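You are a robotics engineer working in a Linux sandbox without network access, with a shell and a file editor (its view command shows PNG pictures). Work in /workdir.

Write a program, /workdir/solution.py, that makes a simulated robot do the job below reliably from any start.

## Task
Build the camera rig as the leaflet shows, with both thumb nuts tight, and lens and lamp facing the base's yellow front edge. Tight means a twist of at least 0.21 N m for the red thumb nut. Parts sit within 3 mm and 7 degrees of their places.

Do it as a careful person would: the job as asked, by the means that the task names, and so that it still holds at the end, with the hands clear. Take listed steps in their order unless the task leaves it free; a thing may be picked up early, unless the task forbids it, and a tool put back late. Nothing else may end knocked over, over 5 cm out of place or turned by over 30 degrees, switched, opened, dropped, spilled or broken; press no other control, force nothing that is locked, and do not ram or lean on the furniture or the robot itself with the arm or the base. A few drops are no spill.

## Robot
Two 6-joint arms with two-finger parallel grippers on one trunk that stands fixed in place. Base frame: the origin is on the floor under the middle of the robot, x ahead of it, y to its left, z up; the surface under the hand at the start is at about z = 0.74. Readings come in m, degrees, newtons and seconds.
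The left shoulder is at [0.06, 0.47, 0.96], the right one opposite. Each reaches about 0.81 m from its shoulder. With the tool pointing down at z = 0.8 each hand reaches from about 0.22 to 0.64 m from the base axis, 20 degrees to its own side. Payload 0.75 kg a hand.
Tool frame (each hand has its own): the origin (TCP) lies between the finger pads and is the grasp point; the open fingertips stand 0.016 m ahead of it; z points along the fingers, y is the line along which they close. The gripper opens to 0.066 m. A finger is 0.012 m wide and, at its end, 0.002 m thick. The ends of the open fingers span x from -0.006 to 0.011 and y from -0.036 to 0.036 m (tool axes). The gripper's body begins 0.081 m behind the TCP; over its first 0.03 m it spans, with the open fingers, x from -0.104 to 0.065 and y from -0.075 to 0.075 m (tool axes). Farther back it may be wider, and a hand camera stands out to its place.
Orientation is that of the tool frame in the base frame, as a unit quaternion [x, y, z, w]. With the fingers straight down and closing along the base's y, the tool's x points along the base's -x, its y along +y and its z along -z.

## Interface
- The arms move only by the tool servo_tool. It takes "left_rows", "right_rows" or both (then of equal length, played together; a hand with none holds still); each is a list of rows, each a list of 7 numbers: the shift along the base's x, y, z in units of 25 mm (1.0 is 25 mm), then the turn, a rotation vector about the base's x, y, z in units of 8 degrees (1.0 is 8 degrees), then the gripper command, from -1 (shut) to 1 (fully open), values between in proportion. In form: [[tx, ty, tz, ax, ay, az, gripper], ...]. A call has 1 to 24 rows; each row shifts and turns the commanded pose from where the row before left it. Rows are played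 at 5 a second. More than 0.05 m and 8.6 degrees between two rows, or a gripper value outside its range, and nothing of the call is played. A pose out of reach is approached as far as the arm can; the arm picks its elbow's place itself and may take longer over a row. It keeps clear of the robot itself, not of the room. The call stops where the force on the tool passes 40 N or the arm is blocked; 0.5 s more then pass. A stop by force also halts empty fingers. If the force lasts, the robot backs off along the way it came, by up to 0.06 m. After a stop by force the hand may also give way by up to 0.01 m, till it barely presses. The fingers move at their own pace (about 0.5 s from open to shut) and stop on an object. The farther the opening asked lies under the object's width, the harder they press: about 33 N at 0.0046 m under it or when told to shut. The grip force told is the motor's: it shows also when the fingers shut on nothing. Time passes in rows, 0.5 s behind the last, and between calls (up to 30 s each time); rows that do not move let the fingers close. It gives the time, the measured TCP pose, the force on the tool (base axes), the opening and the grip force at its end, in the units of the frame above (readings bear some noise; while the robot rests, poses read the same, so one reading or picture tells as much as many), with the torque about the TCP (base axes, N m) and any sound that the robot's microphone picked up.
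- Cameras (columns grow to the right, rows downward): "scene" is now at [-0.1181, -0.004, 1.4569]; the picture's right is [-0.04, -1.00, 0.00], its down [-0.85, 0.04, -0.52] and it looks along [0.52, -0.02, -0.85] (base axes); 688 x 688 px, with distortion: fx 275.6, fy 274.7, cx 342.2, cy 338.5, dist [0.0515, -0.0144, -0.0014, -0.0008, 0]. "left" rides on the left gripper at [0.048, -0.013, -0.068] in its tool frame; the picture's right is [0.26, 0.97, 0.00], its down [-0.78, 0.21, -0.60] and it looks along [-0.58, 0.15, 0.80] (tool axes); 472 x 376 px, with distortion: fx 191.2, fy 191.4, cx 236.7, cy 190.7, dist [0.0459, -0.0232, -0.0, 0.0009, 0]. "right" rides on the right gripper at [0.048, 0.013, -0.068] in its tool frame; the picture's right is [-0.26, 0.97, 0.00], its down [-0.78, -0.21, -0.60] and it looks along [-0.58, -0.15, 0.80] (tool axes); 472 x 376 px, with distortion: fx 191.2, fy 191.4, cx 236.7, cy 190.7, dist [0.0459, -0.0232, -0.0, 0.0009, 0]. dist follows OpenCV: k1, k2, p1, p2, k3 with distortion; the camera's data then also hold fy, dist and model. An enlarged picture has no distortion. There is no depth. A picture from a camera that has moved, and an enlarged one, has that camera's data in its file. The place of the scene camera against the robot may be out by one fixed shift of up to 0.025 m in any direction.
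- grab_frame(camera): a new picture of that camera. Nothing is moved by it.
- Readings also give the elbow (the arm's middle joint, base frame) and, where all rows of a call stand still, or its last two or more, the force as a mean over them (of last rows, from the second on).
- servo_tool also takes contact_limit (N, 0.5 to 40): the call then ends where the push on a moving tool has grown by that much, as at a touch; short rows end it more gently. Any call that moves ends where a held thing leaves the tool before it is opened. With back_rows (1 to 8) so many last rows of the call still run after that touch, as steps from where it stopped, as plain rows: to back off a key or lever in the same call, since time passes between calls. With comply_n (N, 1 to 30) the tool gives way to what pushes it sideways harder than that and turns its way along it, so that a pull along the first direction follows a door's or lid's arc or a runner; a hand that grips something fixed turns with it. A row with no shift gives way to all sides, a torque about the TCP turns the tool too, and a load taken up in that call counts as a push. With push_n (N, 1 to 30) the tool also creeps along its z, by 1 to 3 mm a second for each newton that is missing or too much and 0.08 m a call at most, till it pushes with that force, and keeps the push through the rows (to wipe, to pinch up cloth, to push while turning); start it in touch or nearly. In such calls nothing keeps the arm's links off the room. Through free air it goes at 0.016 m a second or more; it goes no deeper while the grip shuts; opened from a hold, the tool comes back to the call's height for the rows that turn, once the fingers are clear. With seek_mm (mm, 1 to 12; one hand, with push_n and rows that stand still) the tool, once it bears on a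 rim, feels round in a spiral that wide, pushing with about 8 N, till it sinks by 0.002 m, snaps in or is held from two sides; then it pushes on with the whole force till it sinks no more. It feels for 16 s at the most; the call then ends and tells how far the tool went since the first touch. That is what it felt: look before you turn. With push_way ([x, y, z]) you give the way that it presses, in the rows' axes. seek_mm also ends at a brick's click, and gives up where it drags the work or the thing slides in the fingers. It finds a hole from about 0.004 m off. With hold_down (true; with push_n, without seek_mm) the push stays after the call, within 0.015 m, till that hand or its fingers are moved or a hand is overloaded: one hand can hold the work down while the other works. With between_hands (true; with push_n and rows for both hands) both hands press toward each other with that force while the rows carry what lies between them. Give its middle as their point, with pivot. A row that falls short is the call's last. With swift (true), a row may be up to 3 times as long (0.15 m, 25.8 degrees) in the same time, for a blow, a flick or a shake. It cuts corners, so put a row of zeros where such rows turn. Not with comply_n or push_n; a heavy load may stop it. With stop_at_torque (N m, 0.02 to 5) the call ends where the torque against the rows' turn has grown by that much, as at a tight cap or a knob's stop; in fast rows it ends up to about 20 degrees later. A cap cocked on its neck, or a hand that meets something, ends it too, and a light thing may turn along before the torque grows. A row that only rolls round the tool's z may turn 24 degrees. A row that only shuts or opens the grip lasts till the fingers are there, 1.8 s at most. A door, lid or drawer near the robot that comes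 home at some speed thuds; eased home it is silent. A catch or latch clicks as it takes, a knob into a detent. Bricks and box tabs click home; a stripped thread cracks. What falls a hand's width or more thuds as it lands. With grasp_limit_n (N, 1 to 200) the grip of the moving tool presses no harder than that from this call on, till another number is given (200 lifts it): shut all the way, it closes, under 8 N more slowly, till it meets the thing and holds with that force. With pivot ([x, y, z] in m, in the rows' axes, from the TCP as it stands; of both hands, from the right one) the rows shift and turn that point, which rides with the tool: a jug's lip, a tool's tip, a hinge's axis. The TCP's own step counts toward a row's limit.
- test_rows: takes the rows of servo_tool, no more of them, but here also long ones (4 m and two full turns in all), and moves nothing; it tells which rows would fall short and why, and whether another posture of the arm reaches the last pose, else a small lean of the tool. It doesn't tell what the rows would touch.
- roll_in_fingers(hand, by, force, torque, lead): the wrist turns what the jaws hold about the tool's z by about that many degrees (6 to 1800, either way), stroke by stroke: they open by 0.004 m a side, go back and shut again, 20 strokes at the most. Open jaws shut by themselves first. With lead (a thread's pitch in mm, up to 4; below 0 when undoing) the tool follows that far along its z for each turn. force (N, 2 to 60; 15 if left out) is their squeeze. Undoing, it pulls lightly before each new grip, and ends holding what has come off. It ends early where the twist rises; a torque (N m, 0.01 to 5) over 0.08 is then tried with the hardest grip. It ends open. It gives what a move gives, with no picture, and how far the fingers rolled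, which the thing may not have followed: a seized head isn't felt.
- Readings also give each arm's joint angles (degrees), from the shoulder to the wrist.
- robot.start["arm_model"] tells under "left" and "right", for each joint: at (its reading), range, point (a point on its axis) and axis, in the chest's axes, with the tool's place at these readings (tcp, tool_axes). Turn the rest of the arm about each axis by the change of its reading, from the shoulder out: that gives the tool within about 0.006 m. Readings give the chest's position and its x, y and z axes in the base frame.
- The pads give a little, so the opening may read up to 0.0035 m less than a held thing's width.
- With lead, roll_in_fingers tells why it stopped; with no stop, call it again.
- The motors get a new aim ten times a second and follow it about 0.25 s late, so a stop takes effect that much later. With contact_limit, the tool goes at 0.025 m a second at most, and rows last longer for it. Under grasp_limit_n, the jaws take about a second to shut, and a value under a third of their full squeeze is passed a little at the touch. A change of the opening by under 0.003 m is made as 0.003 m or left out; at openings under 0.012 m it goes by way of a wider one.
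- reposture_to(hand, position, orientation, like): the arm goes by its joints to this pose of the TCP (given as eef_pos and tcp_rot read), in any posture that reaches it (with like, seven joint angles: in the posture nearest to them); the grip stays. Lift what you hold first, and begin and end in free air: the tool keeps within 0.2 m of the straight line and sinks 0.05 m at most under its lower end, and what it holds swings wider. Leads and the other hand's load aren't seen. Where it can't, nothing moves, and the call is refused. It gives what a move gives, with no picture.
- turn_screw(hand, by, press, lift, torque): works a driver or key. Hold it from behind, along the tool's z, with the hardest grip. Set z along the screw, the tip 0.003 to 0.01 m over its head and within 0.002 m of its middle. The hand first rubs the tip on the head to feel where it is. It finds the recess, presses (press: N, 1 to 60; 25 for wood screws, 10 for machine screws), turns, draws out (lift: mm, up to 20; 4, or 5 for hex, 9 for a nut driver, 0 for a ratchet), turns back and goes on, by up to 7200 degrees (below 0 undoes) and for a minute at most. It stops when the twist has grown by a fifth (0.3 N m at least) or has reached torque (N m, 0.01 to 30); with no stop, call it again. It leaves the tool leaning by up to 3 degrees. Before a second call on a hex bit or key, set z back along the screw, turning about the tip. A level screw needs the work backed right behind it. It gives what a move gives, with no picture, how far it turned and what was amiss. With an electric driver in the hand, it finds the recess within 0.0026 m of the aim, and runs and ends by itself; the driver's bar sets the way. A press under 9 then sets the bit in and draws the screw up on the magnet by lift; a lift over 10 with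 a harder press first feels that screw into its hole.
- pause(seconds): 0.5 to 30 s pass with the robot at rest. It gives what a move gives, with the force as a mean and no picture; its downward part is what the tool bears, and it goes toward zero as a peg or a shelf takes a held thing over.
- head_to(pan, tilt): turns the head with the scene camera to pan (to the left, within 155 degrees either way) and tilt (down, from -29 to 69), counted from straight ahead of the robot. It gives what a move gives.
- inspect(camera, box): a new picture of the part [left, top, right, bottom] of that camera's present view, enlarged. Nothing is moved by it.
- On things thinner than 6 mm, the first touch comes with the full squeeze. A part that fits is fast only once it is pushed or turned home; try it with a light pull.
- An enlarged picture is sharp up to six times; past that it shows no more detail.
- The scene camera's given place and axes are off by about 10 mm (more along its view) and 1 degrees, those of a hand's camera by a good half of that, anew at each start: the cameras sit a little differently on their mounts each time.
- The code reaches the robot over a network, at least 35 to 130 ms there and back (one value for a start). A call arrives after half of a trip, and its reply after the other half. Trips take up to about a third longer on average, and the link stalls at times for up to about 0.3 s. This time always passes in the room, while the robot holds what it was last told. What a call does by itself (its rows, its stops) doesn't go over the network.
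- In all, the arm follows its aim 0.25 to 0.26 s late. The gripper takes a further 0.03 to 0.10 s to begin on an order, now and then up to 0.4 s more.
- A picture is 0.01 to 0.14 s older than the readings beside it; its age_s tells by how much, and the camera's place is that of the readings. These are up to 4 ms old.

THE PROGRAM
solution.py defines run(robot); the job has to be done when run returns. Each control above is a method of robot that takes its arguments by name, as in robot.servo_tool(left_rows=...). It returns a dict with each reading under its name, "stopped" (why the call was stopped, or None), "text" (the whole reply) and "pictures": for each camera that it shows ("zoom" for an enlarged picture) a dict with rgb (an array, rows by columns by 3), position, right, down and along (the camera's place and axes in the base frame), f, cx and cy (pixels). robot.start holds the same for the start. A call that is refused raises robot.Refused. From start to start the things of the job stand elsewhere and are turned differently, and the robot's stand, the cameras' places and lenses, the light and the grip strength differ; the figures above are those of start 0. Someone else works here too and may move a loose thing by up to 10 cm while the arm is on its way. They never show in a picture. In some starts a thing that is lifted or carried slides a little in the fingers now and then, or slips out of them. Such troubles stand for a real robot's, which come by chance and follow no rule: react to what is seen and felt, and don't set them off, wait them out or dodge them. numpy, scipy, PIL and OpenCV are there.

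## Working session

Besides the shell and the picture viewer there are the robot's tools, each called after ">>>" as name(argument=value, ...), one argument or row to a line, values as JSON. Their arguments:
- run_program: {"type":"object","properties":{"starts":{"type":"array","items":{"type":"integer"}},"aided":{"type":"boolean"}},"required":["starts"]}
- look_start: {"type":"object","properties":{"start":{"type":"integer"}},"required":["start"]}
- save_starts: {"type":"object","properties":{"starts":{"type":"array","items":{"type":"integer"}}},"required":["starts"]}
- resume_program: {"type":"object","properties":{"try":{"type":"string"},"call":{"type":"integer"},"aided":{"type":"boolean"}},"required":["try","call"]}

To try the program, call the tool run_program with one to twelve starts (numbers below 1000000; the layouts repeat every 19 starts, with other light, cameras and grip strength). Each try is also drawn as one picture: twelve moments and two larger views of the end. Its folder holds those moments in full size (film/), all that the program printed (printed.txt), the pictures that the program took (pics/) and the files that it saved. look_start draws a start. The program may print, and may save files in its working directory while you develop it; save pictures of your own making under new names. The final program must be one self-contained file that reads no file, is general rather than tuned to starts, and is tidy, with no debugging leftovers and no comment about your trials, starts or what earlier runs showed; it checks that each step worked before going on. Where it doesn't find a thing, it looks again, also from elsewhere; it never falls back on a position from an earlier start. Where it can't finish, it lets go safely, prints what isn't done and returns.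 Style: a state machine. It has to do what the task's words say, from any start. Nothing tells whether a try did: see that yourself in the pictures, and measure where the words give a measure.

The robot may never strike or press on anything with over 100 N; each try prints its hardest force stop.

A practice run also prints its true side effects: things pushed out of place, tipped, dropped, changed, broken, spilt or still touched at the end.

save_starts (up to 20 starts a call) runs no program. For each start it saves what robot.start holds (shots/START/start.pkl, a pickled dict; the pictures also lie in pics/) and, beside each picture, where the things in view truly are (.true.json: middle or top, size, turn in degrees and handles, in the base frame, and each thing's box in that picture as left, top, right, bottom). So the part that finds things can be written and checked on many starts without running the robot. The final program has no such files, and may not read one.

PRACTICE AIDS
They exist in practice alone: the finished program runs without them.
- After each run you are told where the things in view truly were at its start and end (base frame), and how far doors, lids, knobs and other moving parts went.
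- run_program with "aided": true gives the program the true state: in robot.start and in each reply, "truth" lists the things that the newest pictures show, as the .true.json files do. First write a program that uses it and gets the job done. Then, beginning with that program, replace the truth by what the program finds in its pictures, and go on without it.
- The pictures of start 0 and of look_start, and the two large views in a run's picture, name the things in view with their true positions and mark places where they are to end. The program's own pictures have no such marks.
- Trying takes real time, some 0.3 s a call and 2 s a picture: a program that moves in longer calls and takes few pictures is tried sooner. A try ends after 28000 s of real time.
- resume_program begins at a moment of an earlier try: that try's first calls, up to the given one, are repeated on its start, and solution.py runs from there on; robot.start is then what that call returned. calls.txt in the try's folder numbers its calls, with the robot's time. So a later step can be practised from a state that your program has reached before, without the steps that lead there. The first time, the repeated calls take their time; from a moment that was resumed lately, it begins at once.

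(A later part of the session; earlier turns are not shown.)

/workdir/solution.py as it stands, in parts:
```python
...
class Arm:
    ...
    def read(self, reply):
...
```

```bash
cd /workdir && for s in 033_start112 032_start103; do echo "=== $s"; grep -nE -B7 -A12 "^the (base|post does)" runs/$s/out.txt | grep -vE "slide \[|settle" | cut -c1-150 | head -60; done; sed -n 76,110p runs/033_start115/out.txt | cut -c1-140
```

```text
=== 033_start112
8-  L4 ag0.68 h1.0/0.4
9-  L5 ag0.75 h2.5/0.4
10-[72 #37] choose 
11-[72 #37] drag base right w24 c0.0 0
12-  L6 ag0.23 h0.0/0.0 s0.01 f0.02 d0.0/0.0 E[0 0 0] t0
13-  recapture base rivals 0+36 moved 0.0 (0.9s)
14-  L7 ag0.23 h0.0/0.0 s0.01 f0.02 d0.0/0.0 E[0 0 0] t0
15:the base is not where it should be
16-[84 #40] recover 
17- survey S1 base moved 64 tray+1 post+1 nut+1 nut+1 microphone+1 windscreen+2 (3s)
18- final 
19-[99 #51] choose 
20-[99 #51] drag base right w13 c0.0 0
21-  L8 ag0.79 h1.3/0.3 s0.88 f0.62 d1.1/0.0 E[0 0 0] t0
23-  L9 ag0.80 h0.3/0.1 s0.88 f0.64 d0.1/0.0 E[0 0 0] t0
26-  L10 ag0.78 h0.3/0.0 s0.88 f0.66 d0.1/0.0 E[0 0 0] t0
27-   grip 13.0 33N
=== 032_start103
8-  L4 ag0.76 h0.7/0.2
9-  L5 ag0.73 h1.0/0.4
10-[72 #37] choose 
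11-[72 #37] drag base left w13 c0.0 0
12-  L6 ag0.22 h0.0/0.0 s0.06 f0.07 d0.0/0.0 E[0 0 0] t0
13-  recapture base rivals 0+36 moved 0.0 (0.7s)
14-  L7 ag0.22 h0.0/0.0 s0.07 f0.08 d0.0/0.0 E[0 0 0] t0
15:the base is not where it should be
16-[89 #42] recover 
17- survey S1 base moved 72 post+1 nut+1 nut+1 cradle+1 windscreen+2 (3s)
18- final 
19-[103 #53] choose 
20-[103 #53] drag base left w13 c0.0 0
21-  L8 ag0.76 h4.0/0.0 s0.84 f0.66 d0.2/0.1 E[0 0 0] t0
23-  L9 ag0.77 h0.2/0.1 s0.84 f0.65 d0.3/0.0 E[0 0 0] t0
26-  L10 ag0.79 h0.3/0.0 s0.86 f0.60 d0.1/0.0 E[0 0 0] t0
--
162-  L44 ag0.70 h0.3/0.1 s0.60 f0.48 d1.5/1.2 off[1.6 -3.5 26.7]/2.1 E[0 0 -2] t2
165-   dip 14.8 went[-1.2 2.4 -9.7] F[-3 6 4] off[0.8 0.2 18.1]
166-[359 #282] insert 
167:the post does not go in
168-[359 #282] recover 
169-   grip 19.0 33N
170- survey S3 nut+1 nut+1 cradle+1 windscreen+2 (0s)
171-[364 #289] carry 
172-  L45 ag0.75 h1.3/0.6 s0.68 f0.60 d4.5/3.6 off[1.2 -4.0 40.2]/3.8 E[-0 -0 0] t4
173-  recapture post rivals 0+36 moved 0.1 (1.4s)
174-  L46 ag0.75 h0.2/0.1 s0.68 f0.59 d0.0/0.0 off[1.2 -4.0 40.3]/3.8 E[-1 -0 1] t4
175-[372 #294] insert 
177-  L47 ag0.74 h0.2/0.2 s0.67 f0.59 d0.1/0.1 off[2.0 -2.7 29.0]/1.0 E[-1 -0 0] t1
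178-   dip 16.0 went[-2.7 4.0 -14.8] F[-4 6 1] off[-0.7 1.3 14.2]
179-[378 #299] push_home 
  L27 ag0.73 h1.2/0.5 s0.67 f0.56 d2.3/1.0 off[1.6 -1.7 2.4]/180.0 E[1 -1 2] t0
   slide [0.8 -2.1 0.1]/0.3
  L28 ag0.75 h0.7/0.2 s0.73 f0.61 d1.2/1.2 off[1.0 -0.9 1.4]/179.7 E[0 -0 1] t0
   settle1 [-0.5 -0.5 0.5]/0.3
   slide [-0.6 -1.1 0.5]/0.1
  L29 ag0.73 h0.3/0.1 s0.66 f0.54 d0.2/0.1 off[1.1 -0.9 1.3]/179.8 E[0 -0 1] t0
   grip 37.4 23N
   slide [2.3 1.8 1.6]/0.5
  L30 ag0.64 h0.5/0.2 s0.65 f0.64 d0.8/0.4 off[-2.4 -2.2 43.7]/179.8 E[-0 -1 1] t0
[220 #137] carry 
  L31 ag0.71 h1.4/0.4 s0.63 f0.56 d0.1/0.4 off[-0.9 -2.7 27.3]/1.1 E[-1 0 0] t1
[228 #142] insert 
   slide [-0.8 -0.4 -1.8]/0.1
  L32 ag0.71 h0.2/0.1 s0.62 f0.59 d0.1/0.1 off[3.0 3.2 18.5]/1.2 E[-0 -0 0] t1
   dip 16.5 went[-3.5 -3.8 -15.1] F[-1 1 2] off[-0.5 -0.6 3.4]
[233 #147] push_home 
   slide [-0.4 -0.4 -4.0]/0.3 F[-2 -2 10]
  L33 ag0.72 h0.2/0.1 s0.59 f0.53 d0.0/0.9 off[0.5 0.0 0.2]/0.9 E[-1 -0 0] t0
   grip 52.4 0N
   slide [-0.9 0.1 0.2]/0.2
[240 #154] verify 
  L34 ag0.72 h0.5/0.1 s0.61 f0.52 d5.8/5.7 off[-2.5 0.7 5.1]/4.8 E[-2 -0 5] t0
  recapture battery rivals 0+36 moved 8.5 (1.5s)
  L35 ag0.75 h0.1/0.0 s0.65 f0.56 d0.0/0.2 off[0.5 0.1 0.4]/0.5 E[-1 -0 0] t0
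[240 #157] choose 
[240 #157] pick post left w20 c0.2 15>15
  L36 ag0.72 h1.2/0.3 s0.60 f0.57 d0.5/0.6 E[1 0 1] t0
  recapture post rivals 1+0 moved 0.5 (0.1s)
  L37 ag0.73 h0.2/0.1 s0.61 f0.58 d0.4/0.2 E[1 0 1] t0
   slide [-0.7 -0.4 -1.4]/0.5
  L38 ag0.70 h0.3/0.1 s0.63 f0.54 d0.2/0.3 E[1 0 1] t0
   slide [-0.7 -2.0 0.4]/0.1
  L39 ag0.69 h0.1/0.1 s0.60 f0.47 d0.9/1.5 E[-0 -0 1] t0
   settle2 [-0.7 -0.4 0.6]/0.2
   grip 19.2 23N
```

```bash
cd /workdir && sed -n 95,185p runs/032_start103/out.txt | cut -c1-140 | grep -v "slide \["
```

```text
[244 #167] pick post left w20 c0.1 0>0
  L31 ag0.67 h2.3/0.3 s0.67 f0.60 d0.7/0.5 E[0 1 0] t0
  L32 ag0.72 h0.4/0.2 s0.76 f0.67 d0.1/0.2 E[0 1 0] t0
   settle2 [0.9 -0.4 0.9]/0.3
  L33 ag0.72 h0.7/0.4 s0.68 f0.60 d0.4/0.2 E[0 1 0] t0
   settle4 [0.2 -0.1 -0.5]/0.1
   grip 19.0 33N
  L34 ag0.70 h0.9/0.1 s0.68 f0.59 d1.2/1.6 E[1 2 0] t1
[271 #187] carry 
  L35 ag0.73 h2.4/0.3 s0.64 f0.59 d0.3/1.4 off[-1.8 -1.4 36.2]/1.3 E[-0 1 -0] t1
[275 #191] insert 
  L36 ag0.72 h0.5/0.1 s0.65 f0.62 d0.2/0.4 off[1.1 -2.1 28.3]/0.9 E[-1 1 -0] t0
   dip 15.3 went[-1.1 2.9 -11.1] F[-4 6 3] off[0.0 0.8 17.2]
[279 #196] insert 
  L37 ag0.72 h0.1/0.1 s0.66 f0.62 d0.2/0.1 off[2.1 -2.1 28.8]/0.8 E[-1 1 0] t0
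   settle1 [0.4 -0.3 1.0]/0.3
   dip 14.9 went[-1.3 2.5 -10.3] F[-2 7 5] off[0.0 0.0 17.6]
[286 #203] insert 
  L38 ag0.73 h0.2/0.1 s0.66 f0.61 d0.4/0.4 off[0.7 -3.9 26.7]/1.3 E[-1 1 0] t0
   settle3 [1.0 -0.4 -0.2]/0.2
   settle3 [0.4 -0.6 0.7]/0.3
   dip 13.3 went[-0.5 1.3 -8.5] F[0 0 6] off[0.5 -0.8 17.7]
[297 #215] insert 
  L39 ag0.73 h0.3/0.1 s0.68 f0.62 d0.5/0.4 off[0.1 -1.4 25.9]/0.4 E[-0 1 0] t0
   settle3 [0.7 -0.3 1.9]/0.4
   settle2 [0.5 -0.5 0.7]/0.3
   dip 12.4 went[-1.9 3.5 -6.4] F[-2 2 4] off[-0.8 2.5 18.9]
[307 #226] insert 
  L40 ag0.72 h0.7/0.0 s0.66 f0.62 d0.2/0.4 off[1.9 -2.8 31.0]/1.3 E[-1 1 0] t1
   settle3 [0.9 0.3 -1.1]/0.5
   settle3 [0.7 -0.4 -1.7]/0.2
   dip 17.7 went[-0.5 3.2 -13.1] F[-2 5 2] off[-0.3 0.5 17.6]
[319 #238] insert 
  L41 ag0.71 h0.2/0.0 s0.65 f0.61 d0.5/0.5 off[2.5 -4.7 29.3]/1.4 E[-0 1 -0] t0
   settle3 [0.3 0.2 0.8]/0.4
   dip 15.3 went[0.0 1.2 -9.6] F[1 -0 4] off[2.3 -2.4 18.7]
[327 #247] insert 
  L42 ag0.71 h0.4/0.1 s0.62 f0.55 d2.7/2.4 off[0.1 -2.7 25.5]/3.4 E[0 1 -1] t0
   settle3 [-0.7 1.3 1.2]/0.2
   settle3 [0.5 -0.2 0.4]/0.4
   dip 12.6 went[0.4 -0.2 -8.6] F[-3 6 3] off[0.8 -1.0 17.0]
[338 #259] insert 
  L43 ag0.71 h0.7/0.0 s0.64 f0.55 d0.5/0.8 off[1.4 -3.1 25.5]/1.2 E[-1 1 -1] t3
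   settle3 [0.6 -0.1 0.8]/0.3
   settle3 [0.5 1.3 0.0]/0.4
   dip 13.0 went[-0.8 2.1 -7.9] F[-1 5 3] off[-0.6 -2.3 18.1]
[349 #271] insert 
  L44 ag0.70 h0.3/0.1 s0.60 f0.48 d1.5/1.2 off[1.6 -3.5 26.7]/2.1 E[0 0 -2] t2
   settle3 [-0.5 1.7 0.1]/1.5
   settle2 [0.5 0.5 -1.2]/0.3
   dip 14.8 went[-1.2 2.4 -9.7] F[-3 6 4] off[0.8 0.2 18.1]
[359 #282] insert 
the post does not go in
[359 #282] recover 
   grip 19.0 33N
 survey S3 nut+1 nut+1 cradle+1 windscreen+2 (0s)
[364 #289] carry 
  L45 ag0.75 h1.3/0.6 s0.68 f0.60 d4.5/3.6 off[1.2 -4.0 40.2]/3.8 E[-0 -0 0] t4
  recapture post rivals 0+36 moved 0.1 (1.4s)
  L46 ag0.75 h0.2/0.1 s0.68 f0.59 d0.0/0.0 off[1.2 -4.0 40.3]/3.8 E[-1 -0 1] t4
[372 #294] insert 
  L47 ag0.74 h0.2/0.2 s0.67 f0.59 d0.1/0.1 off[2.0 -2.7 29.0]/1.0 E[-1 -0 0] t1
   dip 16.0 went[-2.7 4.0 -14.8] F[-4 6 1] off[-0.7 1.3 14.2]
[378 #299] push_home 
  L48 ag0.74 h0.1/0.2 s0.69 f0.60 d0.7/0.4 off[0.4 -0.8 0.3]/0.3 E[-0 -0 -0] t0
[387 #307] verify 
  L49 ag0.75 h0.5/0.1 s0.69 f0.67 d1.1/0.5 off[0.3 0.0 -0.5]/0.4 E[-0 0 -0] t0
```

```bash
cd /workdir && cat dev/show.py; python3 dev/show.py 033_start114 140 141 143; sed -n 482,505p runs/033_start114/out.txt | cut -c1-140; grep -n "def firmness" -A22 src/30_vision.py; grep -n "def support" -A12 src/30_vision.py
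```

```text
import cv2,sys,numpy as np
# show.py RUN n n n ... -> pics/a.png
ims=[cv2.imread('/workdir/runs/%s/looks/%03d.jpg'%(sys.argv[1],int(n))) for n in sys.argv[2:]]
W=1420; rows=[]; cur=[]
for m in ims:
    if sum(c.shape[1] for c in cur)+m.shape[1]>W: rows.append(cur); cur=[]
    cur.append(m)
rows.append(cur); rows=[np.hstack(r) for r in rows]; W=max(r.shape[1] for r in rows)
cv2.imwrite('/workdir/pics/a.png',np.vstack([np.pad(r,((0,0),(0,W-r.shape[1]),(0,0))) for r in rows]))
[1176 #824] insert 
   slide [-0.3 0.1 -4.5]/0.4
  L144 ag0.76 h0.3/0.1 s0.77 f0.43 d0.2/0.2 off[1.0 -1.4 56.0]/1.7 E[2 -1 -0] t1
   settle3 [-0.3 1.6 -1.1]/0.4
   settle1 [-0.1 0.0 -1.5]/0.5
   dip 17.5 went[0.1 0.0 -13.9] F[-1 2 1] off[0.5 -0.6 40.6]
[1187 #833] push_home 
   slide [-0.4 0.1 -1.9]/0.2 F[4 -11 -0]
   slide [0.6 0.4 -2.7]/0.5 F[1 -1 2]
   slide [0.1 0.7 -2.6]/0.5 F[1 -1 3]
   slide [-0.3 0.1 -1.7]/0.4 F[3 -1 2]
   slide [-1.6 1.3 -3.1]/0.6 F[1 0 3]
  L145 ag0.74 h0.8/0.1 s0.62 f0.39 d0.3/0.3 off[0.6 -1.1 0.9]/0.6 E[1 -0 -0] t1
  recapture filter rivals 0+36 moved 5.4 (1.4s)
  L146 ag0.74 h0.2/0.0 s0.70 f0.51 d0.2/0.1 off[-2.4 0.1 -1.6]/4.8 E[0 1 -3] t1
   slide [-0.4 -0.6 -2.6]/0.3
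[1202 #844] verify 
  L147 ag0.74 h0.7/0.1 s0.70 f0.60 d3.6/5.6 off[0.2 -1.0 0.7]/0.8 E[1 1 1] t0
  recapture filter rivals 0+36 moved 0.2 (1.3s)
  L148 ag0.74 h0.3/0.0 s0.68 f0.59 d0.2/0.2 off[0.3 -1.0 0.8]/0.9 E[1 1 1] t0
[1202 #847] choose 
[1202 #847] pick camera right w56 c0.4 0>0
  L149 ag0.70 h1.0/0.3 s0.67 f0.58 d0.9/0.7 E[2 -0 1] t0
   slide [-1.1 0.2 -0.1]/0.3
220:def firmness(outlines, *bodies):
221-    """As support, for the direction in which it is least: a body that lies off along its length has little of it."""
222-    borne, expected = sum((o.evidence(body) for o in outlines for body in bodies if body in o.bodies),
223-                          np.array([1.2, 2])[:, None, None] * np.eye(3))
224-    return np.linalg.eigvals(np.linalg.solve(expected, borne)).real.min()
225-
226-
227-class Prior:
228-    """Where a body is expected in its parent's frame, and by how much (mm, degrees about a pivot) that may be out."""
229-
230-    def __init__(self, body, shift=0.0, turn=0.0, at=None, pivot=None, covariance=None):
231-        self.body, self.at = body, body.local.copy() if at is None else at
232-        spread = np.diag(np.r_[np.broadcast_to(shift, 3) * MM, np.broadcast_to(turn, 3) * DEG])
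233-        if pivot is not None:
234-            spread[3:, :3] = np.cross(spread[3:, 3:], self.at[:3, 3] - pivot)
235-        self.covariance = spread.T @ spread if covariance is None else covariance
236-
237-
238-class Fit:
239-    """Moves the priors' bodies till their edges and those of the other shown bodies lie on the pictures' edges.
240-
241-    A shot is (view, bodies to fit, all bodies in the way); a stage is (reduction of the pictures, reach of the search in pixels).
242-    """
214:def support(outlines, body):
215-    """The share of a body's edges that the pictures bear out."""
216-    borne, expected = sum((o.evidence(body) for o in outlines if body in o.bodies), np.zeros((2, 3, 3)))
217-    return np.trace(borne) / (np.trace(expected) + 1e-6)
218-
219-
220-def firmness(outlines, *bodies):
221-    """As support, for the direction in which it is least: a body that lies off along its length has little of it."""
222-    borne, expected = sum((o.evidence(body) for o in outlines for body in bodies if body in o.bodies),
223-                          np.array([1.2, 2])[:, None, None] * np.eye(3))
224-    return np.linalg.eigvals(np.linalg.solve(expected, borne)).real.min()
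225-
226-
```

View /workdir/pics/a.png

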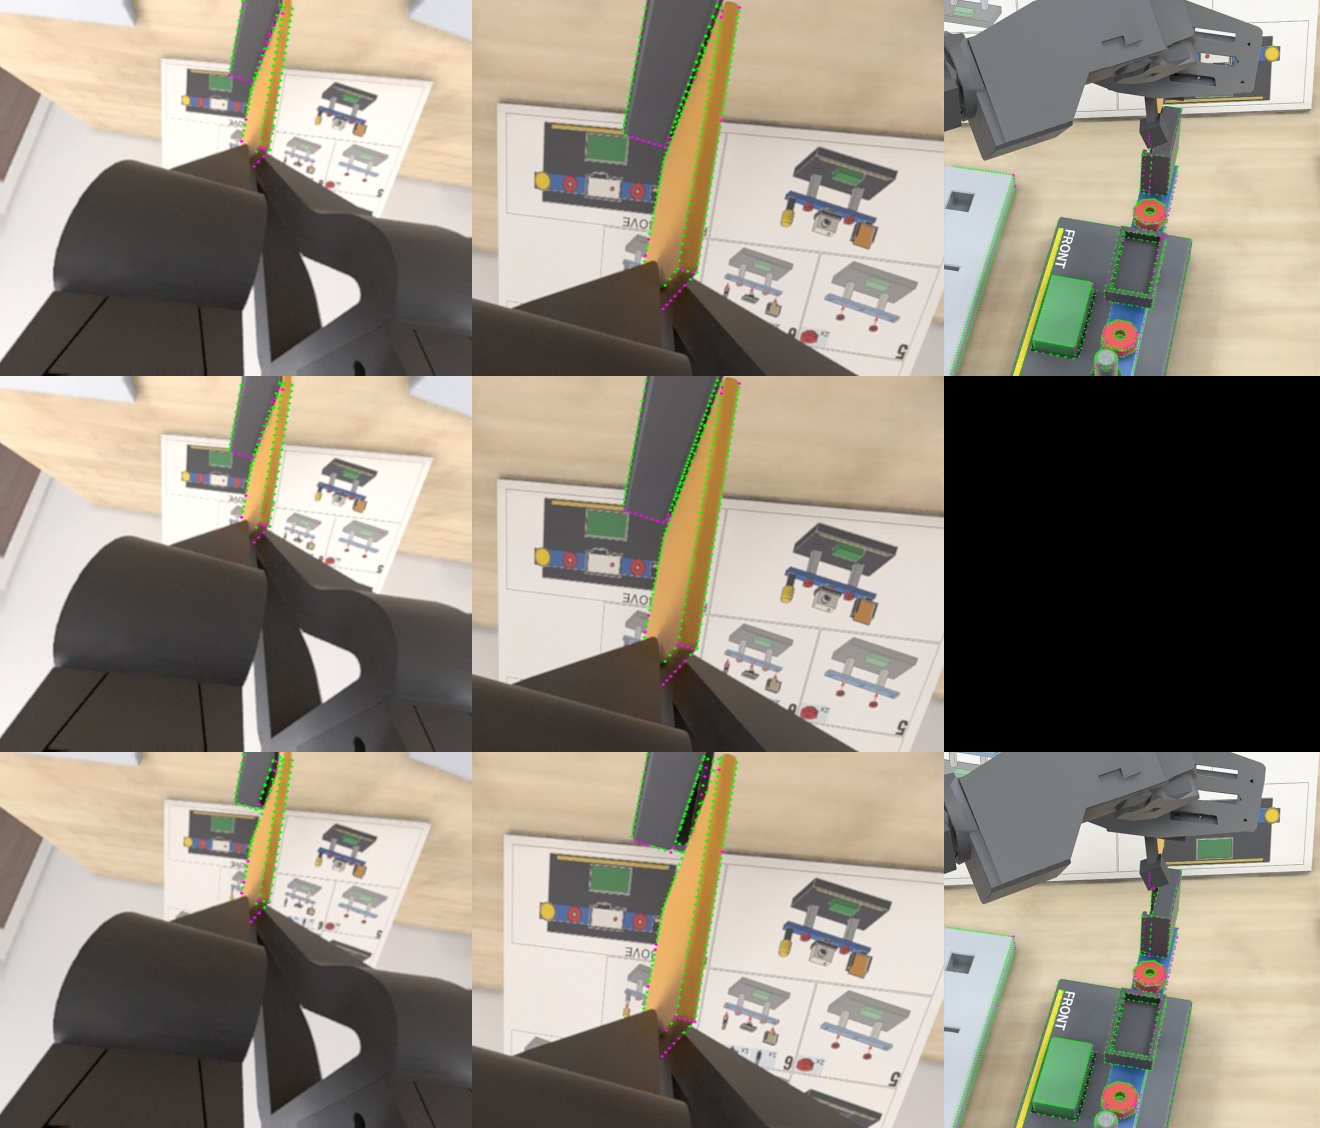

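```bash
cd /workdir && cp -r src /tmp/src_v9 && ./build.sh && cat build.sh && grep -nE "truth|open\(|pickle|import |print\(|TODO|debug|start ?[0-9]|trial|os\.|sys\." solution.py | cut -c1-170; echo; grep -nE "^\s*#|  # " solution.py | cut -c1-150; python3 -m pyflakes solution.py 2>&1 | head; awk 'length>150' solution.py | wc -l; python3 - <<'E'
import ast,re,collections
src=open('/workdir/solution.py').read(); t=ast.parse(src)
defs=[n.name for n in ast.walk(t) if isinstance(n,(ast.FunctionDef,ast.ClassDef))]
tops=[x.id for n in t.body if isinstance(n,ast.Assign) for tt in n.targets for x in ast.walk(tt) if isinstance(x,ast.Name)]
for d in sorted(set(defs+tops)):
    if len(re.findall(r'\b'+d+r'\b',src))<2 and not d.startswith('__'): print('unused',d)
attrs=collections.Counter((n.attr,type(n.ctx).__name__) for n in ast.walk(t) if isinstance(n,ast.Attribute))
print('stored only',[a for (a,c) in attrs if c=='Store' and (a,'Load') not in attrs])
for f in ast.walk(t):
    if isinstance(f,ast.FunctionDef):
        st={n.id for n in ast.walk(f) if isinstance(n,ast.Name) and isinstance(n.ctx,ast.Store)}|{a.arg for a in f.args.args}
        ld={n.id for n in ast.walk(f) if isinstance(n,ast.Name) and isinstance(n.ctx,ast.Load)}
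        u=st-ld-{'_','self'}
        if u: print(f.name,u)
E
```

```text
2469 solution.py
#!/bin/sh
# build.sh [dev file...] : concatenates src and optional dev hooks into solution.py
cd /workdir; cat src/*.py "$@" > solution.py; python3 -m py_compile solution.py && wc -l solution.py
7:import collections
8:import contextlib
9:import functools
10:import itertools
12:import cv2
13:import numpy as np
14:from numpy.lib.stride_tricks import sliding_window_view
15:from scipy import ndimage
16:from scipy.spatial import ConvexHull
17:from scipy.spatial.transform import Rotation
1463:        things, rng, trials = self.bench.things, np.random.default_rng(0), []
1473:            trials.append((sum(support(outlines, thing) + firmness(outlines, thing) for thing in things), [body.local for body in things + [head]]))
1474:        for body, local in zip(things + [head], max(trials, key=lambda trial: trial[0])[1]):
1586:        def best_of(trials):
1587:            return max((tried(*trial[1:]) for trial in sorted(trials, key=lambda trial: -trial[0])[:4]), key=lambda trial: trial[0])
2071:        print(trouble)
2269:        print(f"the {part.name} has slid to the fingertips and is put back")
2465:        print("Not done: " + ", ".join(left) if left else "The rig is built.")

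28:# ---------------------------------------------------------------- poses
108:# ---------------------------------------------------------------- shapes
271:# ---------------------------------------------------------------- the kit
380:# ---------------------------------------------------------------- pictures and edge fitting
714:# ---------------------------------------------------------------- arms
817:    # What is known of the arm
875:    # Moving
1020:# ---------------------------------------------------------------- looking
1085:# ---------------------------------------------------------------- the table and the things on it
1425:    # With the scene camera
1491:    # With a hand's camera
1608:# ---------------------------------------------------------------- planning
2018:# ---------------------------------------------------------------- the job
2068:    # Small steps that the states share
2181:    # States
python3.13: No module named pyflakes
0
stored only ['source']
calibrate {'scenes'}
```

```bash
cd /workdir && cat src/40_arms.py
```

```text
# ---------------------------------------------------------------- arms

UPPER_ARM, FOREARM, WRIST = np.array([0.06, 0, 0.3]), 0.3, 0.2
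JOINT_LOW = np.array([-170, -95, 27, -165, 12, -170]) * DEG
JOINT_HIGH = np.array([170, 67, 165, 165, 122, 170]) * DEG
STIFFNESS = np.array([72, 240, 200, 55, 120, 20])
WIDEST = 0.066
PAD = np.array([2.5, 0, 11]) * MM


def finger_shapes(side):
    """A finger's pointed end and its root; side is 1 or -1 along the tool's y."""
    def level(z, back, front, inner, outer):
        outline = np.array([[front, outer], [back, outer], [back, inner], [front, inner]]) * [1, side]
        return z, outline[::side]
    end = Piece([level(-33.4, -18.1, 18.2, 4.3, 22.9), level(15.5, -1.6, 8.7, 0, 0.6)], BLACK)
    root = Piece([level(-66, -19, 26, 7, 25), level(-58, -22, 29, 6.5, 25), level(-48, -21, 27, 5, 25),
                  level(-33, -18.5, 19, 3.8, 23.5)], BLACK)
    return Shape(end), Shape(root, block((32, 19, 16), (2, 16 * side, -82), BLACK))


FINGERS = {side: finger_shapes(side) for side in (-1, 1)}
PALM = Shape(block((48, 150, 30), (2, 0, -111), BLACK), block((64, 56, 110), (-4, 0, -222), BLACK),
             block((54, 48, 52), (-78, 0, -143), BLACK), block((30, 30, 25), (-42, 0, -135), BLACK),
             block((24, 30, 12), (36, 0, -90), BLACK))
HAND_CAMERA = Shape(block((18, 18, 20), (0, 0, -18), BLACK))
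LINK = Shape(block((56, 60, 330), (0, 0, -15), BLACK))


def forward(q):
    """The tool's pose, from the shoulder, at these joint angles (one set, or a stack of them)."""
    q = np.moveaxis(np.asarray(q), -1, 0)
    upper = rot_z(q[0]) @ rot_y(q[1])
    fore = upper @ rot_y(q[2])
    R = fore @ rot_z(q[3]) @ rot_y(q[4]) @ rot_z(q[5])
    return pose(upper @ UPPER_ARM + FOREARM * fore[..., 2] + WRIST * R[..., 2], R)


def backward(T):
    """The joint angles for a pose from the shoulder; out of reach, the arm is stretched toward it."""
    R = T[..., :3, :3]
    x, y, z = np.moveaxis(T[..., :3, 3] - WRIST * R[..., 2], -1, 0)
    upper, crook, out = norm(UPPER_ARM), np.arctan2(UPPER_ARM[0], UPPER_ARM[2]), np.hypot(x, y)
    bend = np.arccos(np.clip((out ** 2 + z ** 2 - upper ** 2 - FOREARM ** 2) / (2 * upper * FOREARM), -1, 1))
    pan = np.arctan2(y, x)
    lean = np.arctan2(out, z) - np.arctan2(FOREARM * np.sin(bend), upper + FOREARM * np.cos(bend)) - crook
    M = np.swapaxes(rot_z(pan) @ rot_y(lean + bend + crook), -1, -2) @ R
    return np.stack([pan, lean, bend + crook, np.arctan2(M[..., 1, 2], M[..., 0, 2]),
                     np.arccos(np.clip(M[..., 2, 2], -1, 1)), np.arctan2(M[..., 2, 1], -M[..., 2, 0])], axis=-1)


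def jacobian(q):
    """How the tool shifts and turns with each joint."""
    T, moved = forward(q), forward(q + 1e-5 * np.eye(6))
    return np.c_[moved[:, :3, 3] - T[:3, 3], rot_log(moved[:, :3, :3] @ T[:3, :3].T)].T / 1e-5


def leeway(q):
    """How far the joint that is nearest to the end of its useful range is from it."""
    return np.minimum(q - JOINT_LOW, JOINT_HIGH - q).min(axis=-1)


def camera_pose(picture):
    u, _, v = np.linalg.svd(np.c_[picture["right"], picture["down"], picture["along"]])
    return pose(picture["position"], u @ v)


class Lost(Exception):
    """A check has failed; the job goes back to looking."""


class Stopped(Lost):
    """The robot has ended a move by itself."""


class Arm:
    """One arm: it allows for the play of its joints and learns by sight where its hand truly is.

    q is what the motors read and aim is what they are told. error holds the joints' offsets, the
    shoulder's shift against the table, and a small rest that holds only near the present posture.
    """

    LOCAL_DOUBT = np.r_[[1.0 * MM] * 3, [0.3 * DEG] * 3]

    def __init__(self, robot, side):
        self.robot, self.side = robot, side
        self.shoulder = np.array(robot.start["arm_model"][side]["point"][1]) + robot.start["chest position"]
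        self.hand = Body("hand", PALM)
        self.fingers = [Body("finger", FINGERS[s][0], parent=self.hand) for s in (-1, 1)]
        self.camera = Body(side, HAND_CAMERA, parent=self.hand)
        self.links = [Body("link", LINK), Body("link", LINK)]
        roots = [Body("root", FINGERS[s][1], parent=finger) for s, finger in zip((-1, 1), self.fingers)]
        self.bodies = [self.hand, self.camera] + self.fingers + roots + self.links
        self.error = np.zeros(15)
        self.doubt = np.diag(np.r_[np.array([1.2, 0.6, 0.6, 2, 1.5, 2.5]) * DEG, 0.02, 0.02, 0.003, self.LOCAL_DOUBT] ** 2)
        self.lag = np.c_[np.zeros(6), [0.3, 0.26, 0.2, 0.1, 0.08, 0.2], [0, 2.3, 1.9, 0, 1.9, 0]] * DEG
        self.lag_doubt = np.tile(np.diag([0.1, 0.06, 1.0]) ** 2 * DEG ** 2, (6, 1, 1))
        self.q, self.opening, self.held = None, WIDEST, None
        self.read(robot.start)
        self.aim, self.aim_known = self.q.copy(), False
        self.mount = inv(shifted(forward(self.q), self.shoulder)) @ camera_pose(robot.start["pictures"][side])
        self.camera.local = self.mount

    # What is known of the arm

    def read(self, reply):
        self.angles = list(reply[self.side + "_joint angles"])
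        q = np.delete(self.angles, 2) * DEG
        q *= [-1, 1, 1, -1, 1, -1] if self.side == "left" else 1
        if self.q is not None:
            keep = np.r_[np.ones(9), np.full(6, np.exp(-norm(q - self.q) / 0.8))]
            self.error *= keep
            self.doubt = self.doubt * np.outer(keep, keep) + np.diag((1 - keep ** 2) * np.r_[np.zeros(9), self.LOCAL_DOUBT] ** 2)
        self.q, self.width, self.twist = q, reply[self.side + "_width"], reply[self.side + "_wrist_torque"][2]
        for side, finger in zip((-1, 1), self.fingers):
            finger.local = pose((0, side * self.width / 2, 0))
        R = Rotation.from_quat(reply[self.side + "_tcp_rot"]).as_matrix()
        self.read_pose(pose(reply[self.side + "_eef_pos"], R), 0.03 * DEG)

    def read_pose(self, T, doubt):
        """Sharpens the joint angles, which may be out by doubt, with a reading of the tool's pose."""
        scale = np.r_[[0.1 * MM] * 3, [0.04 * DEG] * 3]
        J = jacobian(self.q) / scale[:, None]
        miss = difference(shifted(T, -self.shoulder), forward(self.q)) / scale
        self.q = self.q + np.linalg.solve(J.T @ J + np.eye(6) / doubt ** 2, J.T @ miss)
        self.place_bodies()

    def place_bodies(self):
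        self.hand.local = self.pose_at(self.q)
        q, shoulder = self.q + self.error[:6], self.shoulder + self.error[6:9]
        upper = rot_z(q[0]) @ rot_y(q[1])
        self.links[0].local = pose(shoulder, upper)
        self.links[1].local = pose(shoulder + upper @ UPPER_ARM, upper @ rot_y(q[2]))

    def pose_at(self, q):
        """Where the hand truly is when the motors read q."""
        T = forward(q + self.error[:6])
        return pose(T[..., :3, 3] + self.shoulder + self.error[6:9] + self.error[9:12], rot_exp(self.error[12:]) @ T[..., :3, :3])

    def joints_for(self, T):
        p = T[..., :3, 3] - self.shoulder - self.error[6:9] - self.error[9:12]
        return backward(pose(p, rot_exp(-self.error[12:]) @ T[..., :3, :3])) - self.error[:6]

    def prior(self):
        self.doubt[9:, 9:] += np.diag((0.3 * self.LOCAL_DOUBT) ** 2)
        J = self._effect()
        return Prior(self.hand, covariance=J @ self.doubt @ J.T)

    def learn(self, covariance):
        """Takes in the pose that a fit has given the hand."""
        J, seen = self._effect(), self.hand.local
        before = J @ self.doubt @ J.T
        gain = self.doubt @ J.T @ np.linalg.inv(before)
        self.doubt = self.doubt - gain @ (before - covariance) @ gain.T
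        for _ in range(3):
            self.error = self.error + gain @ difference(seen, self.pose_at(self.q))
        self.place_bodies()

    def _effect(self):
        return np.c_[jacobian(self.q + self.error[:6]), np.eye(6, 3), np.eye(6)]

    # Moving

    def drive(self, path, touching=False, **options):
        """Plays joint angles, one set for each row. A joint that has next to no way to go keeps its aim."""
        steps = np.diff(np.vstack([self.q, path]), axis=0)
        moving = np.abs(path - self.q).max(axis=0) > 0.04 * DEG
        causes = np.array([self._lag_causes(q, step) for q, step in zip(path, steps)])
        aims = np.where(moving, path + dot(causes, self.lag), self.aim)
        if len(path) > 1:
            aims = np.vstack([np.where(moving, aims[0] - steps[0], self.aim), aims])
        self.play(np.vstack([aims, aims[-1]]), **options)
        self.lag_doubt[:, 0, 0] += (0.04 * DEG) ** 2 + (0.002 * norm(steps.sum(axis=0))) ** 2
        if not touching:
            spread = dot(self.lag_doubt, causes[-1][:, None])
            gain = spread * (moving / (dot(spread, causes[-1]) + (0.08 * DEG) ** 2))[:, None]
            self.lag += gain * np.clip(self.aim - self.q - dot(causes[-1], self.lag), -0.7 * DEG, 0.7 * DEG)[:, None]
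            self.lag[:, 1] = np.clip(self.lag[:, 1], 0.03 * DEG, 0.6 * DEG)
            self.lag_doubt -= gain[:, :, None] * spread[:, None]

    @staticmethod
    def _lag_causes(q, step):
        """A joint rests behind its aim by a drift, by a play that grows with its load, and by the hand's weight."""
        J = jacobian(q)
        lever = J[2] + np.cross(J[3:].T, forward(q)[:3, :3] @ [-0.02, 0, -0.11])[:, 2]
        return np.c_[np.ones(6), np.sign(step) * (1 + 4 * np.abs(lever)), lever]

    def slack_aim(self):
        """The aim that holds the arm where it is, with no push."""
        return self.q + dot(self._lag_causes(self.q, np.zeros(6)), self.lag)

    def play(self, aims, **options):
        poses = forward(np.vstack([self.aim, aims]))
        rows = []
        for before, after in zip(poses, poses[1:]):
            step = difference(after, before)
            count = int(max(norm(step[:3]) / 0.048, norm(step[3:]) / (8.4 * DEG))) + 1
            rows += [np.r_[step[:3] / 0.025 / count, step[3:] / (8 * DEG) / count, self.opening / 0.033 - 1].tolist()] * count
        for first in range(0, len(rows), 24):
            reply = self.robot.servo_tool(**{self.side + "_rows": rows[first:first + 24]}, **options)
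            self.read(reply)
            if reply["stopped"]:
                self.aim, self.aim_known = self.slack_aim(), False
                self.lag_doubt[:, 0, 0] += (0.6 * DEG) ** 2
                raise Stopped(f"the {self.side} arm was stopped: {reply['stopped']}")
            if "out of reach" in reply["text"]:
                self.regain_aim()
                raise Stopped(f"the {self.side} arm cannot reach there")
        self.aim = aims[-1].copy()

    def regain_aim(self):
        """Sets the aim outright, after the robot has moved it by itself."""
        self.lag[:, 0] = 0
        self.aim, self.aim_known = self.slack_aim(), False
        T = shifted(forward(self.aim), self.shoulder)
        with contextlib.suppress(self.robot.Refused):
            self.read(self.robot.reposture_to(hand=self.side, position=T[:3, 3].tolist(), like=self.angles,
                                              orientation=Rotation.from_matrix(T[:3, :3]).as_quat().tolist()))
            self.aim_known = True

    def swing(self, way):
        """Goes through these joint angles at a brisk pace, easing in and out."""
        way = np.vstack([self.q, way])
        poses = forward(way)
        steps = np.array([difference(b, a) for a, b in zip(poses, poses[1:])])
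        rows = np.max([norm(steps[:, :3]) / 0.03, norm(steps[:, 3:]) / (6 * DEG), np.abs(np.diff(way, axis=0)).max(axis=1) / (7 * DEG)], axis=0)
        clock = np.r_[0, np.cumsum(rows + 1e-6)]
        count = int(clock[-1]) + 3
        speed = np.minimum(np.minimum(np.arange(1, count + 1), np.arange(count, 0, -1) - 0.5), 2.5)
        marks = clock[-1] * np.cumsum(speed) / speed.sum()
        self.drive(np.array([np.interp(marks, clock, joint) for joint in way.T]).T)

    def slide(self, goal, pace=0.012, **options):
        """Takes the hand along a straight line, by pace metres a row."""
        start = self.hand.pose
        step = difference(goal, start)
        count = int(max(norm(step[:3]), 0.15 * norm(step[3:])) / pace) + 1
        path = self.joints_for(np.array([nudged(start, step * (k + 1) / count) for k in range(count)]))
        if leeway(path).min() < -9 * DEG or np.abs(np.diff(np.vstack([self.q, path]), axis=0)).max() > 40 * DEG:
            raise Lost(f"the {self.side} arm cannot reach there")
        self.drive(path, **options)

    def withdraw(self, goal):
        """Goes a short way toward the goal, as far as the joints let it."""
        self.drive(np.linspace(self.q, np.clip(self.joints_for(goal), JOINT_LOW - 5 * DEG, JOINT_HIGH + 5 * DEG), 9)[1:], touching=True)

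    def miss(self, goal, point):
        """How far a point of the hand's frame has to shift, and the hand to turn, to be at the goal."""
        return np.r_[carry(goal, point) - carry(self.hand.pose, point), difference(goal, self.hand.pose)[3:]]

    def dipped(self, q, point, drop):
        """The joint angles at which a point of the hand is lower by drop. Only the shoulder bends, so the way is a sure one."""
        step = np.array([0, 0.01, 0, 0, 0, 0])
        return q + step * drop / (carry(self.pose_at(q), point) - carry(self.pose_at(q + step), point))[2]

    def dip(self, point, drop):
        self.drive(np.linspace(self.q, self.dipped(self.q, point, drop), int(drop / 0.003) + 2)[1:], touching=True)

    def settle(self, goal, point, tolerance, tries=5):
        """Brings the hand to the goal. The last bit is left to the wrist, whose steps are the finest."""
        for _ in range(tries):
            miss = self.miss(goal, point) / tolerance
            if np.abs(miss).max() < 1:
                return
            J = jacobian(self.q + self.error[:6])[:, 3:]
            J[:3] += np.cross(J[3:].T, self.hand.pose[:3, :3] @ point).T
            J /= tolerance[:, None]
            turn = np.linalg.lstsq(J, miss, rcond=None)[0]
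            if np.abs(miss - J @ turn).max() < 0.8:
                self.drive((self.q + np.r_[0, 0, 0, turn])[None])
            else:
                self.slide(goal)

    def tow(self, goals):
        """Pulls a heavy thing through these poses of the hand, leading by as much as the arm trails.

        The hand bears some of the weight, which eases the pull.
        """
        path, easing = self.joints_for(goals), self.joints_for(shifted(goals, 0.008 * UP))
        lead, end = self.aim - self.q, goals[-1, :3, 3]
        way = unit(end - goals[0, :3, 3])
        for k in list(range(1, len(path), 2)) + [-1] * 4:
            if (end - self.hand.pose[:3, 3]) @ way < 4 * MM:
                break
            try:
                self.play(np.linspace(self.aim, easing[k] + lead, 6)[1:])
            except Stopped:
                return
            lead = np.clip(lead + 0.6 * (path[k] - self.q), -6 * DEG, 6 * DEG)

    def press(self, force, point):
        """Aims so that a point of the hand pushes straight down with this force; at zero, the arm is relaxed."""
        load = -force * np.r_[UP, np.cross(self.hand.pose[:3, :3] @ point, UP)]
        aim = self.slack_aim() + load @ jacobian(self.q) / STIFFNESS
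        self.play(np.linspace(self.aim, aim, 4)[[1, 2, 3, 3]])

    def roll(self, angle, **options):
        """Turns the last joint alone, to this angle."""
        count = int(abs(angle - self.aim[5]) / (8 * DEG)) + 1
        self.play(np.linspace(self.aim, np.r_[self.aim[:5], angle], count + 1)[1:], **options)

    def set_fingers(self, opening, **options):
        self.opening = min(opening, WIDEST)
        self.play(np.tile(self.aim, (3, 1)), **options)
```

```bash
cd /workdir && grep -n "source\|scenes" src/*.py | cut -c1-190; grep -n "def calibrate" -A24 src/45_cameras.py
```

```text
src/30_vision.py:118:        self.rim, self.source = rows[:, 14] > 0, rows[:, 15:]
src/45_cameras.py:53:        shots, scenes = [], []
50:    def calibrate(self, arm):
51-        """Finds where the hand's camera sits against the fingers, from their outlines at three openings."""
52-        backdrop = Body("backdrop", Shape(block((4000, 4000, 10), (0, 0, 250), GREY)), parent=arm.hand)
53-        shots, scenes = [], []
54-        for opening in (0.018, 0.042, WIDEST):
55-            arm.set_fingers(opening)
56-            fingers = [Body("finger", FINGERS[s][0], pose((0, s * arm.width / 2, 0)), arm.hand) for s in (-1, 1)]
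57-            roots = [Body("root", FINGERS[s][1], parent=finger) for s, finger in zip((-1, 1), fingers)]
58-            shots.append((self.whole(arm.camera), fingers, fingers + roots + [backdrop]))
59-        prior, found = Prior(arm.camera, 5, 0.4, arm.mount), []
60-        for start in itertools.product((-7 * MM, 0, 7 * MM), repeat=3):
61-            arm.camera.local = shifted(arm.mount, start)
62-            fit = Fit(shots, [prior], ((4, 5), (2, 4)), 40)
63-            found.append((fit.agreement(), arm.camera.local))
64-        arm.camera.local = max(found, key=lambda f: f[0])[1]
65-        return Fit(shots, [prior], ((2, 4), (1, 4), (1, 3))).agreement()
```

```bash
cd /workdir && sed -n 60,215p src/30_vision.py; sed -n 1,49p src/45_cameras.py; grep -n "\.source" dev/*.py | cut -c1-100
```

```text
        return self.holds(self.project(point)[0], 10)

    def likeness(self, paint):
        """For each pixel, from 0 to 1, how much it looks like this paint."""
        if "hsv" not in self._maps:
            self._maps["hsv"] = cv2.split(cv2.cvtColor(self.image, cv2.COLOR_RGB2HSV))
        if paint not in self._maps:
            hue, saturation, value = self._maps["hsv"]
            light = value / max(np.percentile(value[::4, ::4], 85), 130)
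            if paint in HUES:
                middle, width, least = HUES[paint]
                like = (ramp(np.abs((hue - middle + 180) % 360 - 180), 1.4 * width, 0.8 * width)
                        * ramp(saturation, least - 0.08, least + 0.08) * ramp(light, 0.15, 0.28))
            elif paint in (BLACK, SLATE):
                like = ramp(light - 0.14 * (paint == SLATE), 0.62, 0.42) * ramp(saturation * light, 0.2, 0.12)
            elif paint == WOOD:
                like = (ramp(np.abs(hue - 36), 28, 18) * ramp(saturation, 0.08, 0.16)
                        * ramp(saturation, 0.62, 0.52) * ramp(light, 0.35, 0.5))
            elif paint == WHITE:
                like = ramp(saturation, 0.22, 0.12) * ramp(light, 0.45, 0.9)
            elif paint == LEDS:
                like = ramp(light, 0.35, 0.55)
            else:
                like = (1 - self.likeness(WOOD)) * ramp(saturation, 0.38, 0.28) * ramp(light, 0.3, 0.5)
            self._maps[paint] = like.astype(np.float32)
        return self._maps[paint]

    def ridges(self):
        """Eight maps of edge strength, one for each direction of the edge's normal."""
        if "ridges" not in self._maps:
            logs = np.log(self.image + 15)
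            gx, gy = (cv2.Sobel(logs, cv2.CV_32F, *order, scale=0.125) for order in ((1, 0), (0, 1)))
            xx, xy, yy = dot(gx, gx), dot(gx, gy), dot(gy, gy)
            maps = []
            for a in np.arange(8) * np.pi / 4:
                energy = np.maximum((xx - yy) * np.float32(np.cos(a)) + xy * np.float32(2 * np.sin(a)) - 0.3 * (xx + yy), 0)
                maps.append(cv2.GaussianBlur(energy / (energy + 0.003), (0, 0), 0.7) * self.heeded)
            self._maps["ridges"] = np.array(maps)
        return self._maps["ridges"]


def best_view(views, point):
    return min(views, key=lambda view: np.abs(view.project(point)[0] / view.size - 0.5).max())


class Outline:
    """Points on those edges of some bodies that a view should show. Right behind a black edge may be a yet darker shadow."""

    def __init__(self, view, bodies, scene, spacing=6.0, most=400):
        origin = view.camera.pose[:3, 3]
        rows = np.concatenate([self._edge_points(view, body, index, spacing, most) for index, body in enumerate(bodies)])
        to = rows[:, 9:12] - origin
        far, behind, _ = cast(scene, origin, unit(to))
        seen = far > norm(to) - 2.5 * MM
        behind[(far < norm(to) + 8 * MM) & (rows[:, 12] == BLACK) & (behind != BLACK)] = UNKNOWN
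        rows, behind = rows[seen], behind[seen]
        self.view, self.bodies = view, bodies
        self.points, self.paint, self.owner = rows[:, :3], rows[:, 12].astype(int), rows[:, 13].astype(int)
        self.rim, self.source = rows[:, 14] > 0, rows[:, 15:]
        self.behind = np.where(self.rim, behind, self.paint)
        self.pixels, self.depth = view.project(self.points)
        along = unit(view.project(self.points + rows[:, 3:6] * 1e-4)[0] - self.pixels)
        self.normals = along[:, ::-1] * [1, -1]
        outward = view.project(self.points + rows[:, 6:9] * 1e-4)[0] - self.pixels
        self.normals[dot(self.normals, outward) < 0] *= -1
        self.facing = np.c_[self.normals, -dot(self.normals, self.pixels - view.middle) / view.f] @ view.camera.pose[:3, :3].T

    @staticmethod
    def _edge_points(view, body, index, spacing, most):
        T = body.pose
        eye = carry(inv(T), view.camera.pose[:3, 3])
        edges = body.shape.edges
        sight = eye - edges[:, :3]
        front, other = dot(sight, edges[:, 6:9]) > 0, dot(sight, edges[:, 9:12]) > 0
        sharp = dot(edges[:, 6:9], edges[:, 9:12]) < 0.87
        rim = (front != other) & (edges[:, 14] == 0)
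        chosen = np.flatnonzero(rim | (front & other & sharp))
        along = edges[chosen, 3:6] - edges[chosen, :3]
        sight = sight[chosen] - along / 2
        ends = np.r_[0, np.cumsum(norm(np.cross(along, unit(sight))) * view.f / np.maximum(norm(sight), 0.04))]
        marks = np.arange(spacing / 2, ends[-1], spacing)
        k = np.searchsorted(ends, marks) - 1
        share = (marks - ends[k]) / (ends[k + 1] - ends[k])
        points = edges[chosen[k], :3] + along[k] * share[:, None]
        pixels, depth = view.project(carry(T, points))
        keep = np.flatnonzero(view.holds(pixels, 3) & (depth > 0.02))
        if len(keep) > most:
            keep = keep[np.linspace(0, len(keep) - 1, most).astype(int)]
        k, points, share = k[keep], points[keep], share[keep]
        rows, rim, along = edges[chosen[k]], rim[chosen[k]], unit(along[k])
        between = rows[:, 6:9] + rows[:, 9:12]
        outward = unit(np.cross(along, eye - points))
        outward = np.where(rim[:, None], outward * np.sign(dot(outward, between))[:, None], unit(between))
        core = points - rows[:, 12:13] * between / (1 + dot(rows[:, 6:9], rows[:, 9:12]))[:, None]
        R = T[:3, :3].T
        return np.c_[carry(T, core + rows[:, 12:13] * outward), along @ R, outward @ R,
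                     carry(T, points + 0.5 * MM * outward), rows[:, 13], np.full(len(k), index), rim, chosen[k], share]

    def match(self, reach, keep=4):
        """Looks along each point's normal for the picture's best edges: their offsets and their worth. Shading does not count."""
        count = len(self.points)
        self.step = PAINT_STEP[self.behind, self.paint]
        self.offsets, self.worth = np.zeros((count, keep)), np.zeros((count, keep))
        if count == 0:
            return self
        s = np.arange(-reach - 5, reach + 6)
        along = self.normals[:, ::-1] * [1, -1]
        line = self.pixels[:, None] + s[:, None] * self.normals[:, None]
        strips = [cv2.remap(self.view.image, (line + side * along[:, None]).astype(np.float32), None,
                            cv2.INTER_LINEAR, borderMode=cv2.BORDER_REPLICATE) for side in (-2.0, 0.0, 2.0)]
        profile = sum(strips) / 3
        slope = (profile[:, 2:] - profile[:, :-2]) / 2
        skew = (strips[2] - strips[0])[:, 5:-5] / 4
        strength = norm(slope[:, 3:-3])
        middle = strength[:, 1:-1]
        peak = (middle >= strength[:, :-2]) & (middle > strength[:, 2:])
        level = (profile[:, 3:-7] + profile[:, 7:-3]) / 2 + 15
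        change = slope[:, 4:-4] / level
        shading = np.maximum(np.minimum(*(dot(near / level, unit(change)) for near in (slope[:, :-8], slope[:, 8:]))), 0)
        contrast = np.maximum(norm(change) - norm(skew / level) - 1.5 * shading, 0)
        expected = norm(self.step)[:, None]
        worth = peak * contrast ** 2 / (contrast ** 2 + (0.035 + 0.05 * expected) ** 2)
        worth *= np.where(expected > 0, ramp(dot(unit(change), unit(self.step)[:, None]), -0.35, 0.35), 1)
        worth *= cv2.remap(self.view.heeded, line[:, 5:-5].astype(np.float32), None, cv2.INTER_NEAREST, borderMode=cv2.BORDER_REPLICATE)
        best = np.argsort(-worth * np.exp(-0.5 * (s[5:-5] / reach) ** 2), axis=1)[:, :keep]
        before, top, after = (np.take_along_axis(strength, best + k, axis=1) for k in range(3))
        fine = np.clip((after - before) / (2 * (2 * top - before - after) + 1e-6), -0.5, 0.5)
        self.offsets, self.worth = best - reach + fine, np.take_along_axis(worth, best, axis=1)
        return self

    def jacobian(self, free):
        """How far each point moves along its normal, in pixels, as the free bodies shift and turn."""
        view, pull = self.view, self.facing * (self.view.f / self.depth)[:, None]
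        J = np.zeros((len(pull), 6 * len(free)))
        for k, body in enumerate(free):
            sign = np.array([body in b.lineage() for b in self.bodies], float)[self.owner] - (body in view.camera.lineage())
            if sign.any():
                R = np.eye(3) if body.parent is None else body.parent.pose[:3, :3]
                J[:, 6 * k:6 * k + 6] = np.c_[pull @ R, np.cross(self.points - body.pose[:3, 3], pull) @ R] * sign[:, None]
        return J

    def agreement(self, width=1.3):
        """For each point, from 0 to 1, how well the picture has an edge there."""
        width = np.hypot(width, 0.25 * MM * self.view.f / self.depth)[:, None]
        return (self.worth * np.exp(-0.5 * (self.offsets / width) ** 2)).max(axis=1, initial=0)

    def evidence(self, body):
        """Two sums over the directions that a body's edges fix: of the edges that the picture bears out, and of all."""
        weight = np.where(norm(self.step) > 0, 1.0, np.where(self.rim & (self.paint != self.behind), 0.6, 0.2))
        weight *= self.owner == self.bodies.index(body)
        facing = unit(self.facing)
        return np.array([facing.T @ (facing * share[:, None]) for share in (weight * self.agreement(), weight)])


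def support(outlines, body):
    """The share of a body's edges that the pictures bear out."""


# ---------------------------------------------------------------- looking

class Cameras:
    """Takes pictures and hands them on as views without distortion."""

    def __init__(self, robot, arms):
        self.robot, self.arms = robot, arms
        self.head, self.head_told = Body("scene"), np.eye(4)
        self.lenses = {name: {k: v for k, v in picture.items() if k != "rgb"} for name, picture in robot.start["pictures"].items()}
        self.maps = {}
        for name, picture in robot.start["pictures"].items():
            lens = np.array([[picture["f"], 0, picture["cx"]], [0, picture.get("fy", picture["f"]), picture["cy"]], [0, 0, 1]])
            plain = np.array([[picture["f"], 0, picture["cx"]], [0, picture["f"], picture["cy"]], [0, 0, 1]])
            dist = np.array(picture.get("dist", np.zeros(5)), float)
            self.maps[name] = cv2.initUndistortRectifyMap(lens, dist, None, plain, picture["rgb"].shape[1::-1], cv2.CV_32FC2)[0]

    def aim_head(self, pan, tilt):
        """Turns the head, and keeps what has been learnt of how the camera sits on it."""
        self.robot.head_to(pan=pan, tilt=tilt)
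        told = camera_pose(self.robot.grab_frame(camera="scene")["pictures"]["scene"])
        self.head.local, self.head_told = told @ inv(self.head_told) @ self.head.local, told

    def whole(self, camera):
        picture = self.robot.grab_frame(camera=camera.name)["pictures"][camera.name]
        rgb = cv2.remap(picture["rgb"], self.maps[camera.name], None, cv2.INTER_CUBIC, borderMode=cv2.BORDER_REPLICATE)
        return self._view(camera, picture, rgb)

    def close_up(self, camera, points):
        """An enlarged view that holds these points as far as the camera does."""
        lens, bent = self.lenses[camera.name], self.maps[camera.name]
        size = np.array(bent.shape[1::-1])
        local = carry(inv(camera.pose), points)
        pixels = local[:, :2] / np.maximum(local[:, 2:], 0.01) * lens["f"] + [lens["cx"], lens["cy"]]
        x, y = np.clip(pixels, 0, size - 1).astype(int).T
        low, high = bent[y, x].min(axis=0), bent[y, x].max(axis=0)
        half = size / 2 * np.clip(((high - low) / size).max(), 1 / 6, 1)
        middle = np.clip((low + high) / 2, half, size - half)
        box = np.r_[middle - half, middle + half].round().astype(int).tolist()
        picture = self.robot.inspect(camera=camera.name, box=box)["pictures"]["zoom"]
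        return self._view(camera, picture, picture["rgb"])

    def _view(self, camera, picture, rgb):
        if camera.name in self.arms:
            arm = self.arms[camera.name]
            arm.read_pose(camera_pose(picture) @ inv(arm.mount), 0.06 * DEG)
        return View(camera, rgb, picture["f"], picture["cx"], picture["cy"])

dev/meas2.py:4:    e=shape.edges[o.source[m,0].astype(int)]; sh=o.source[m,1:2]
```

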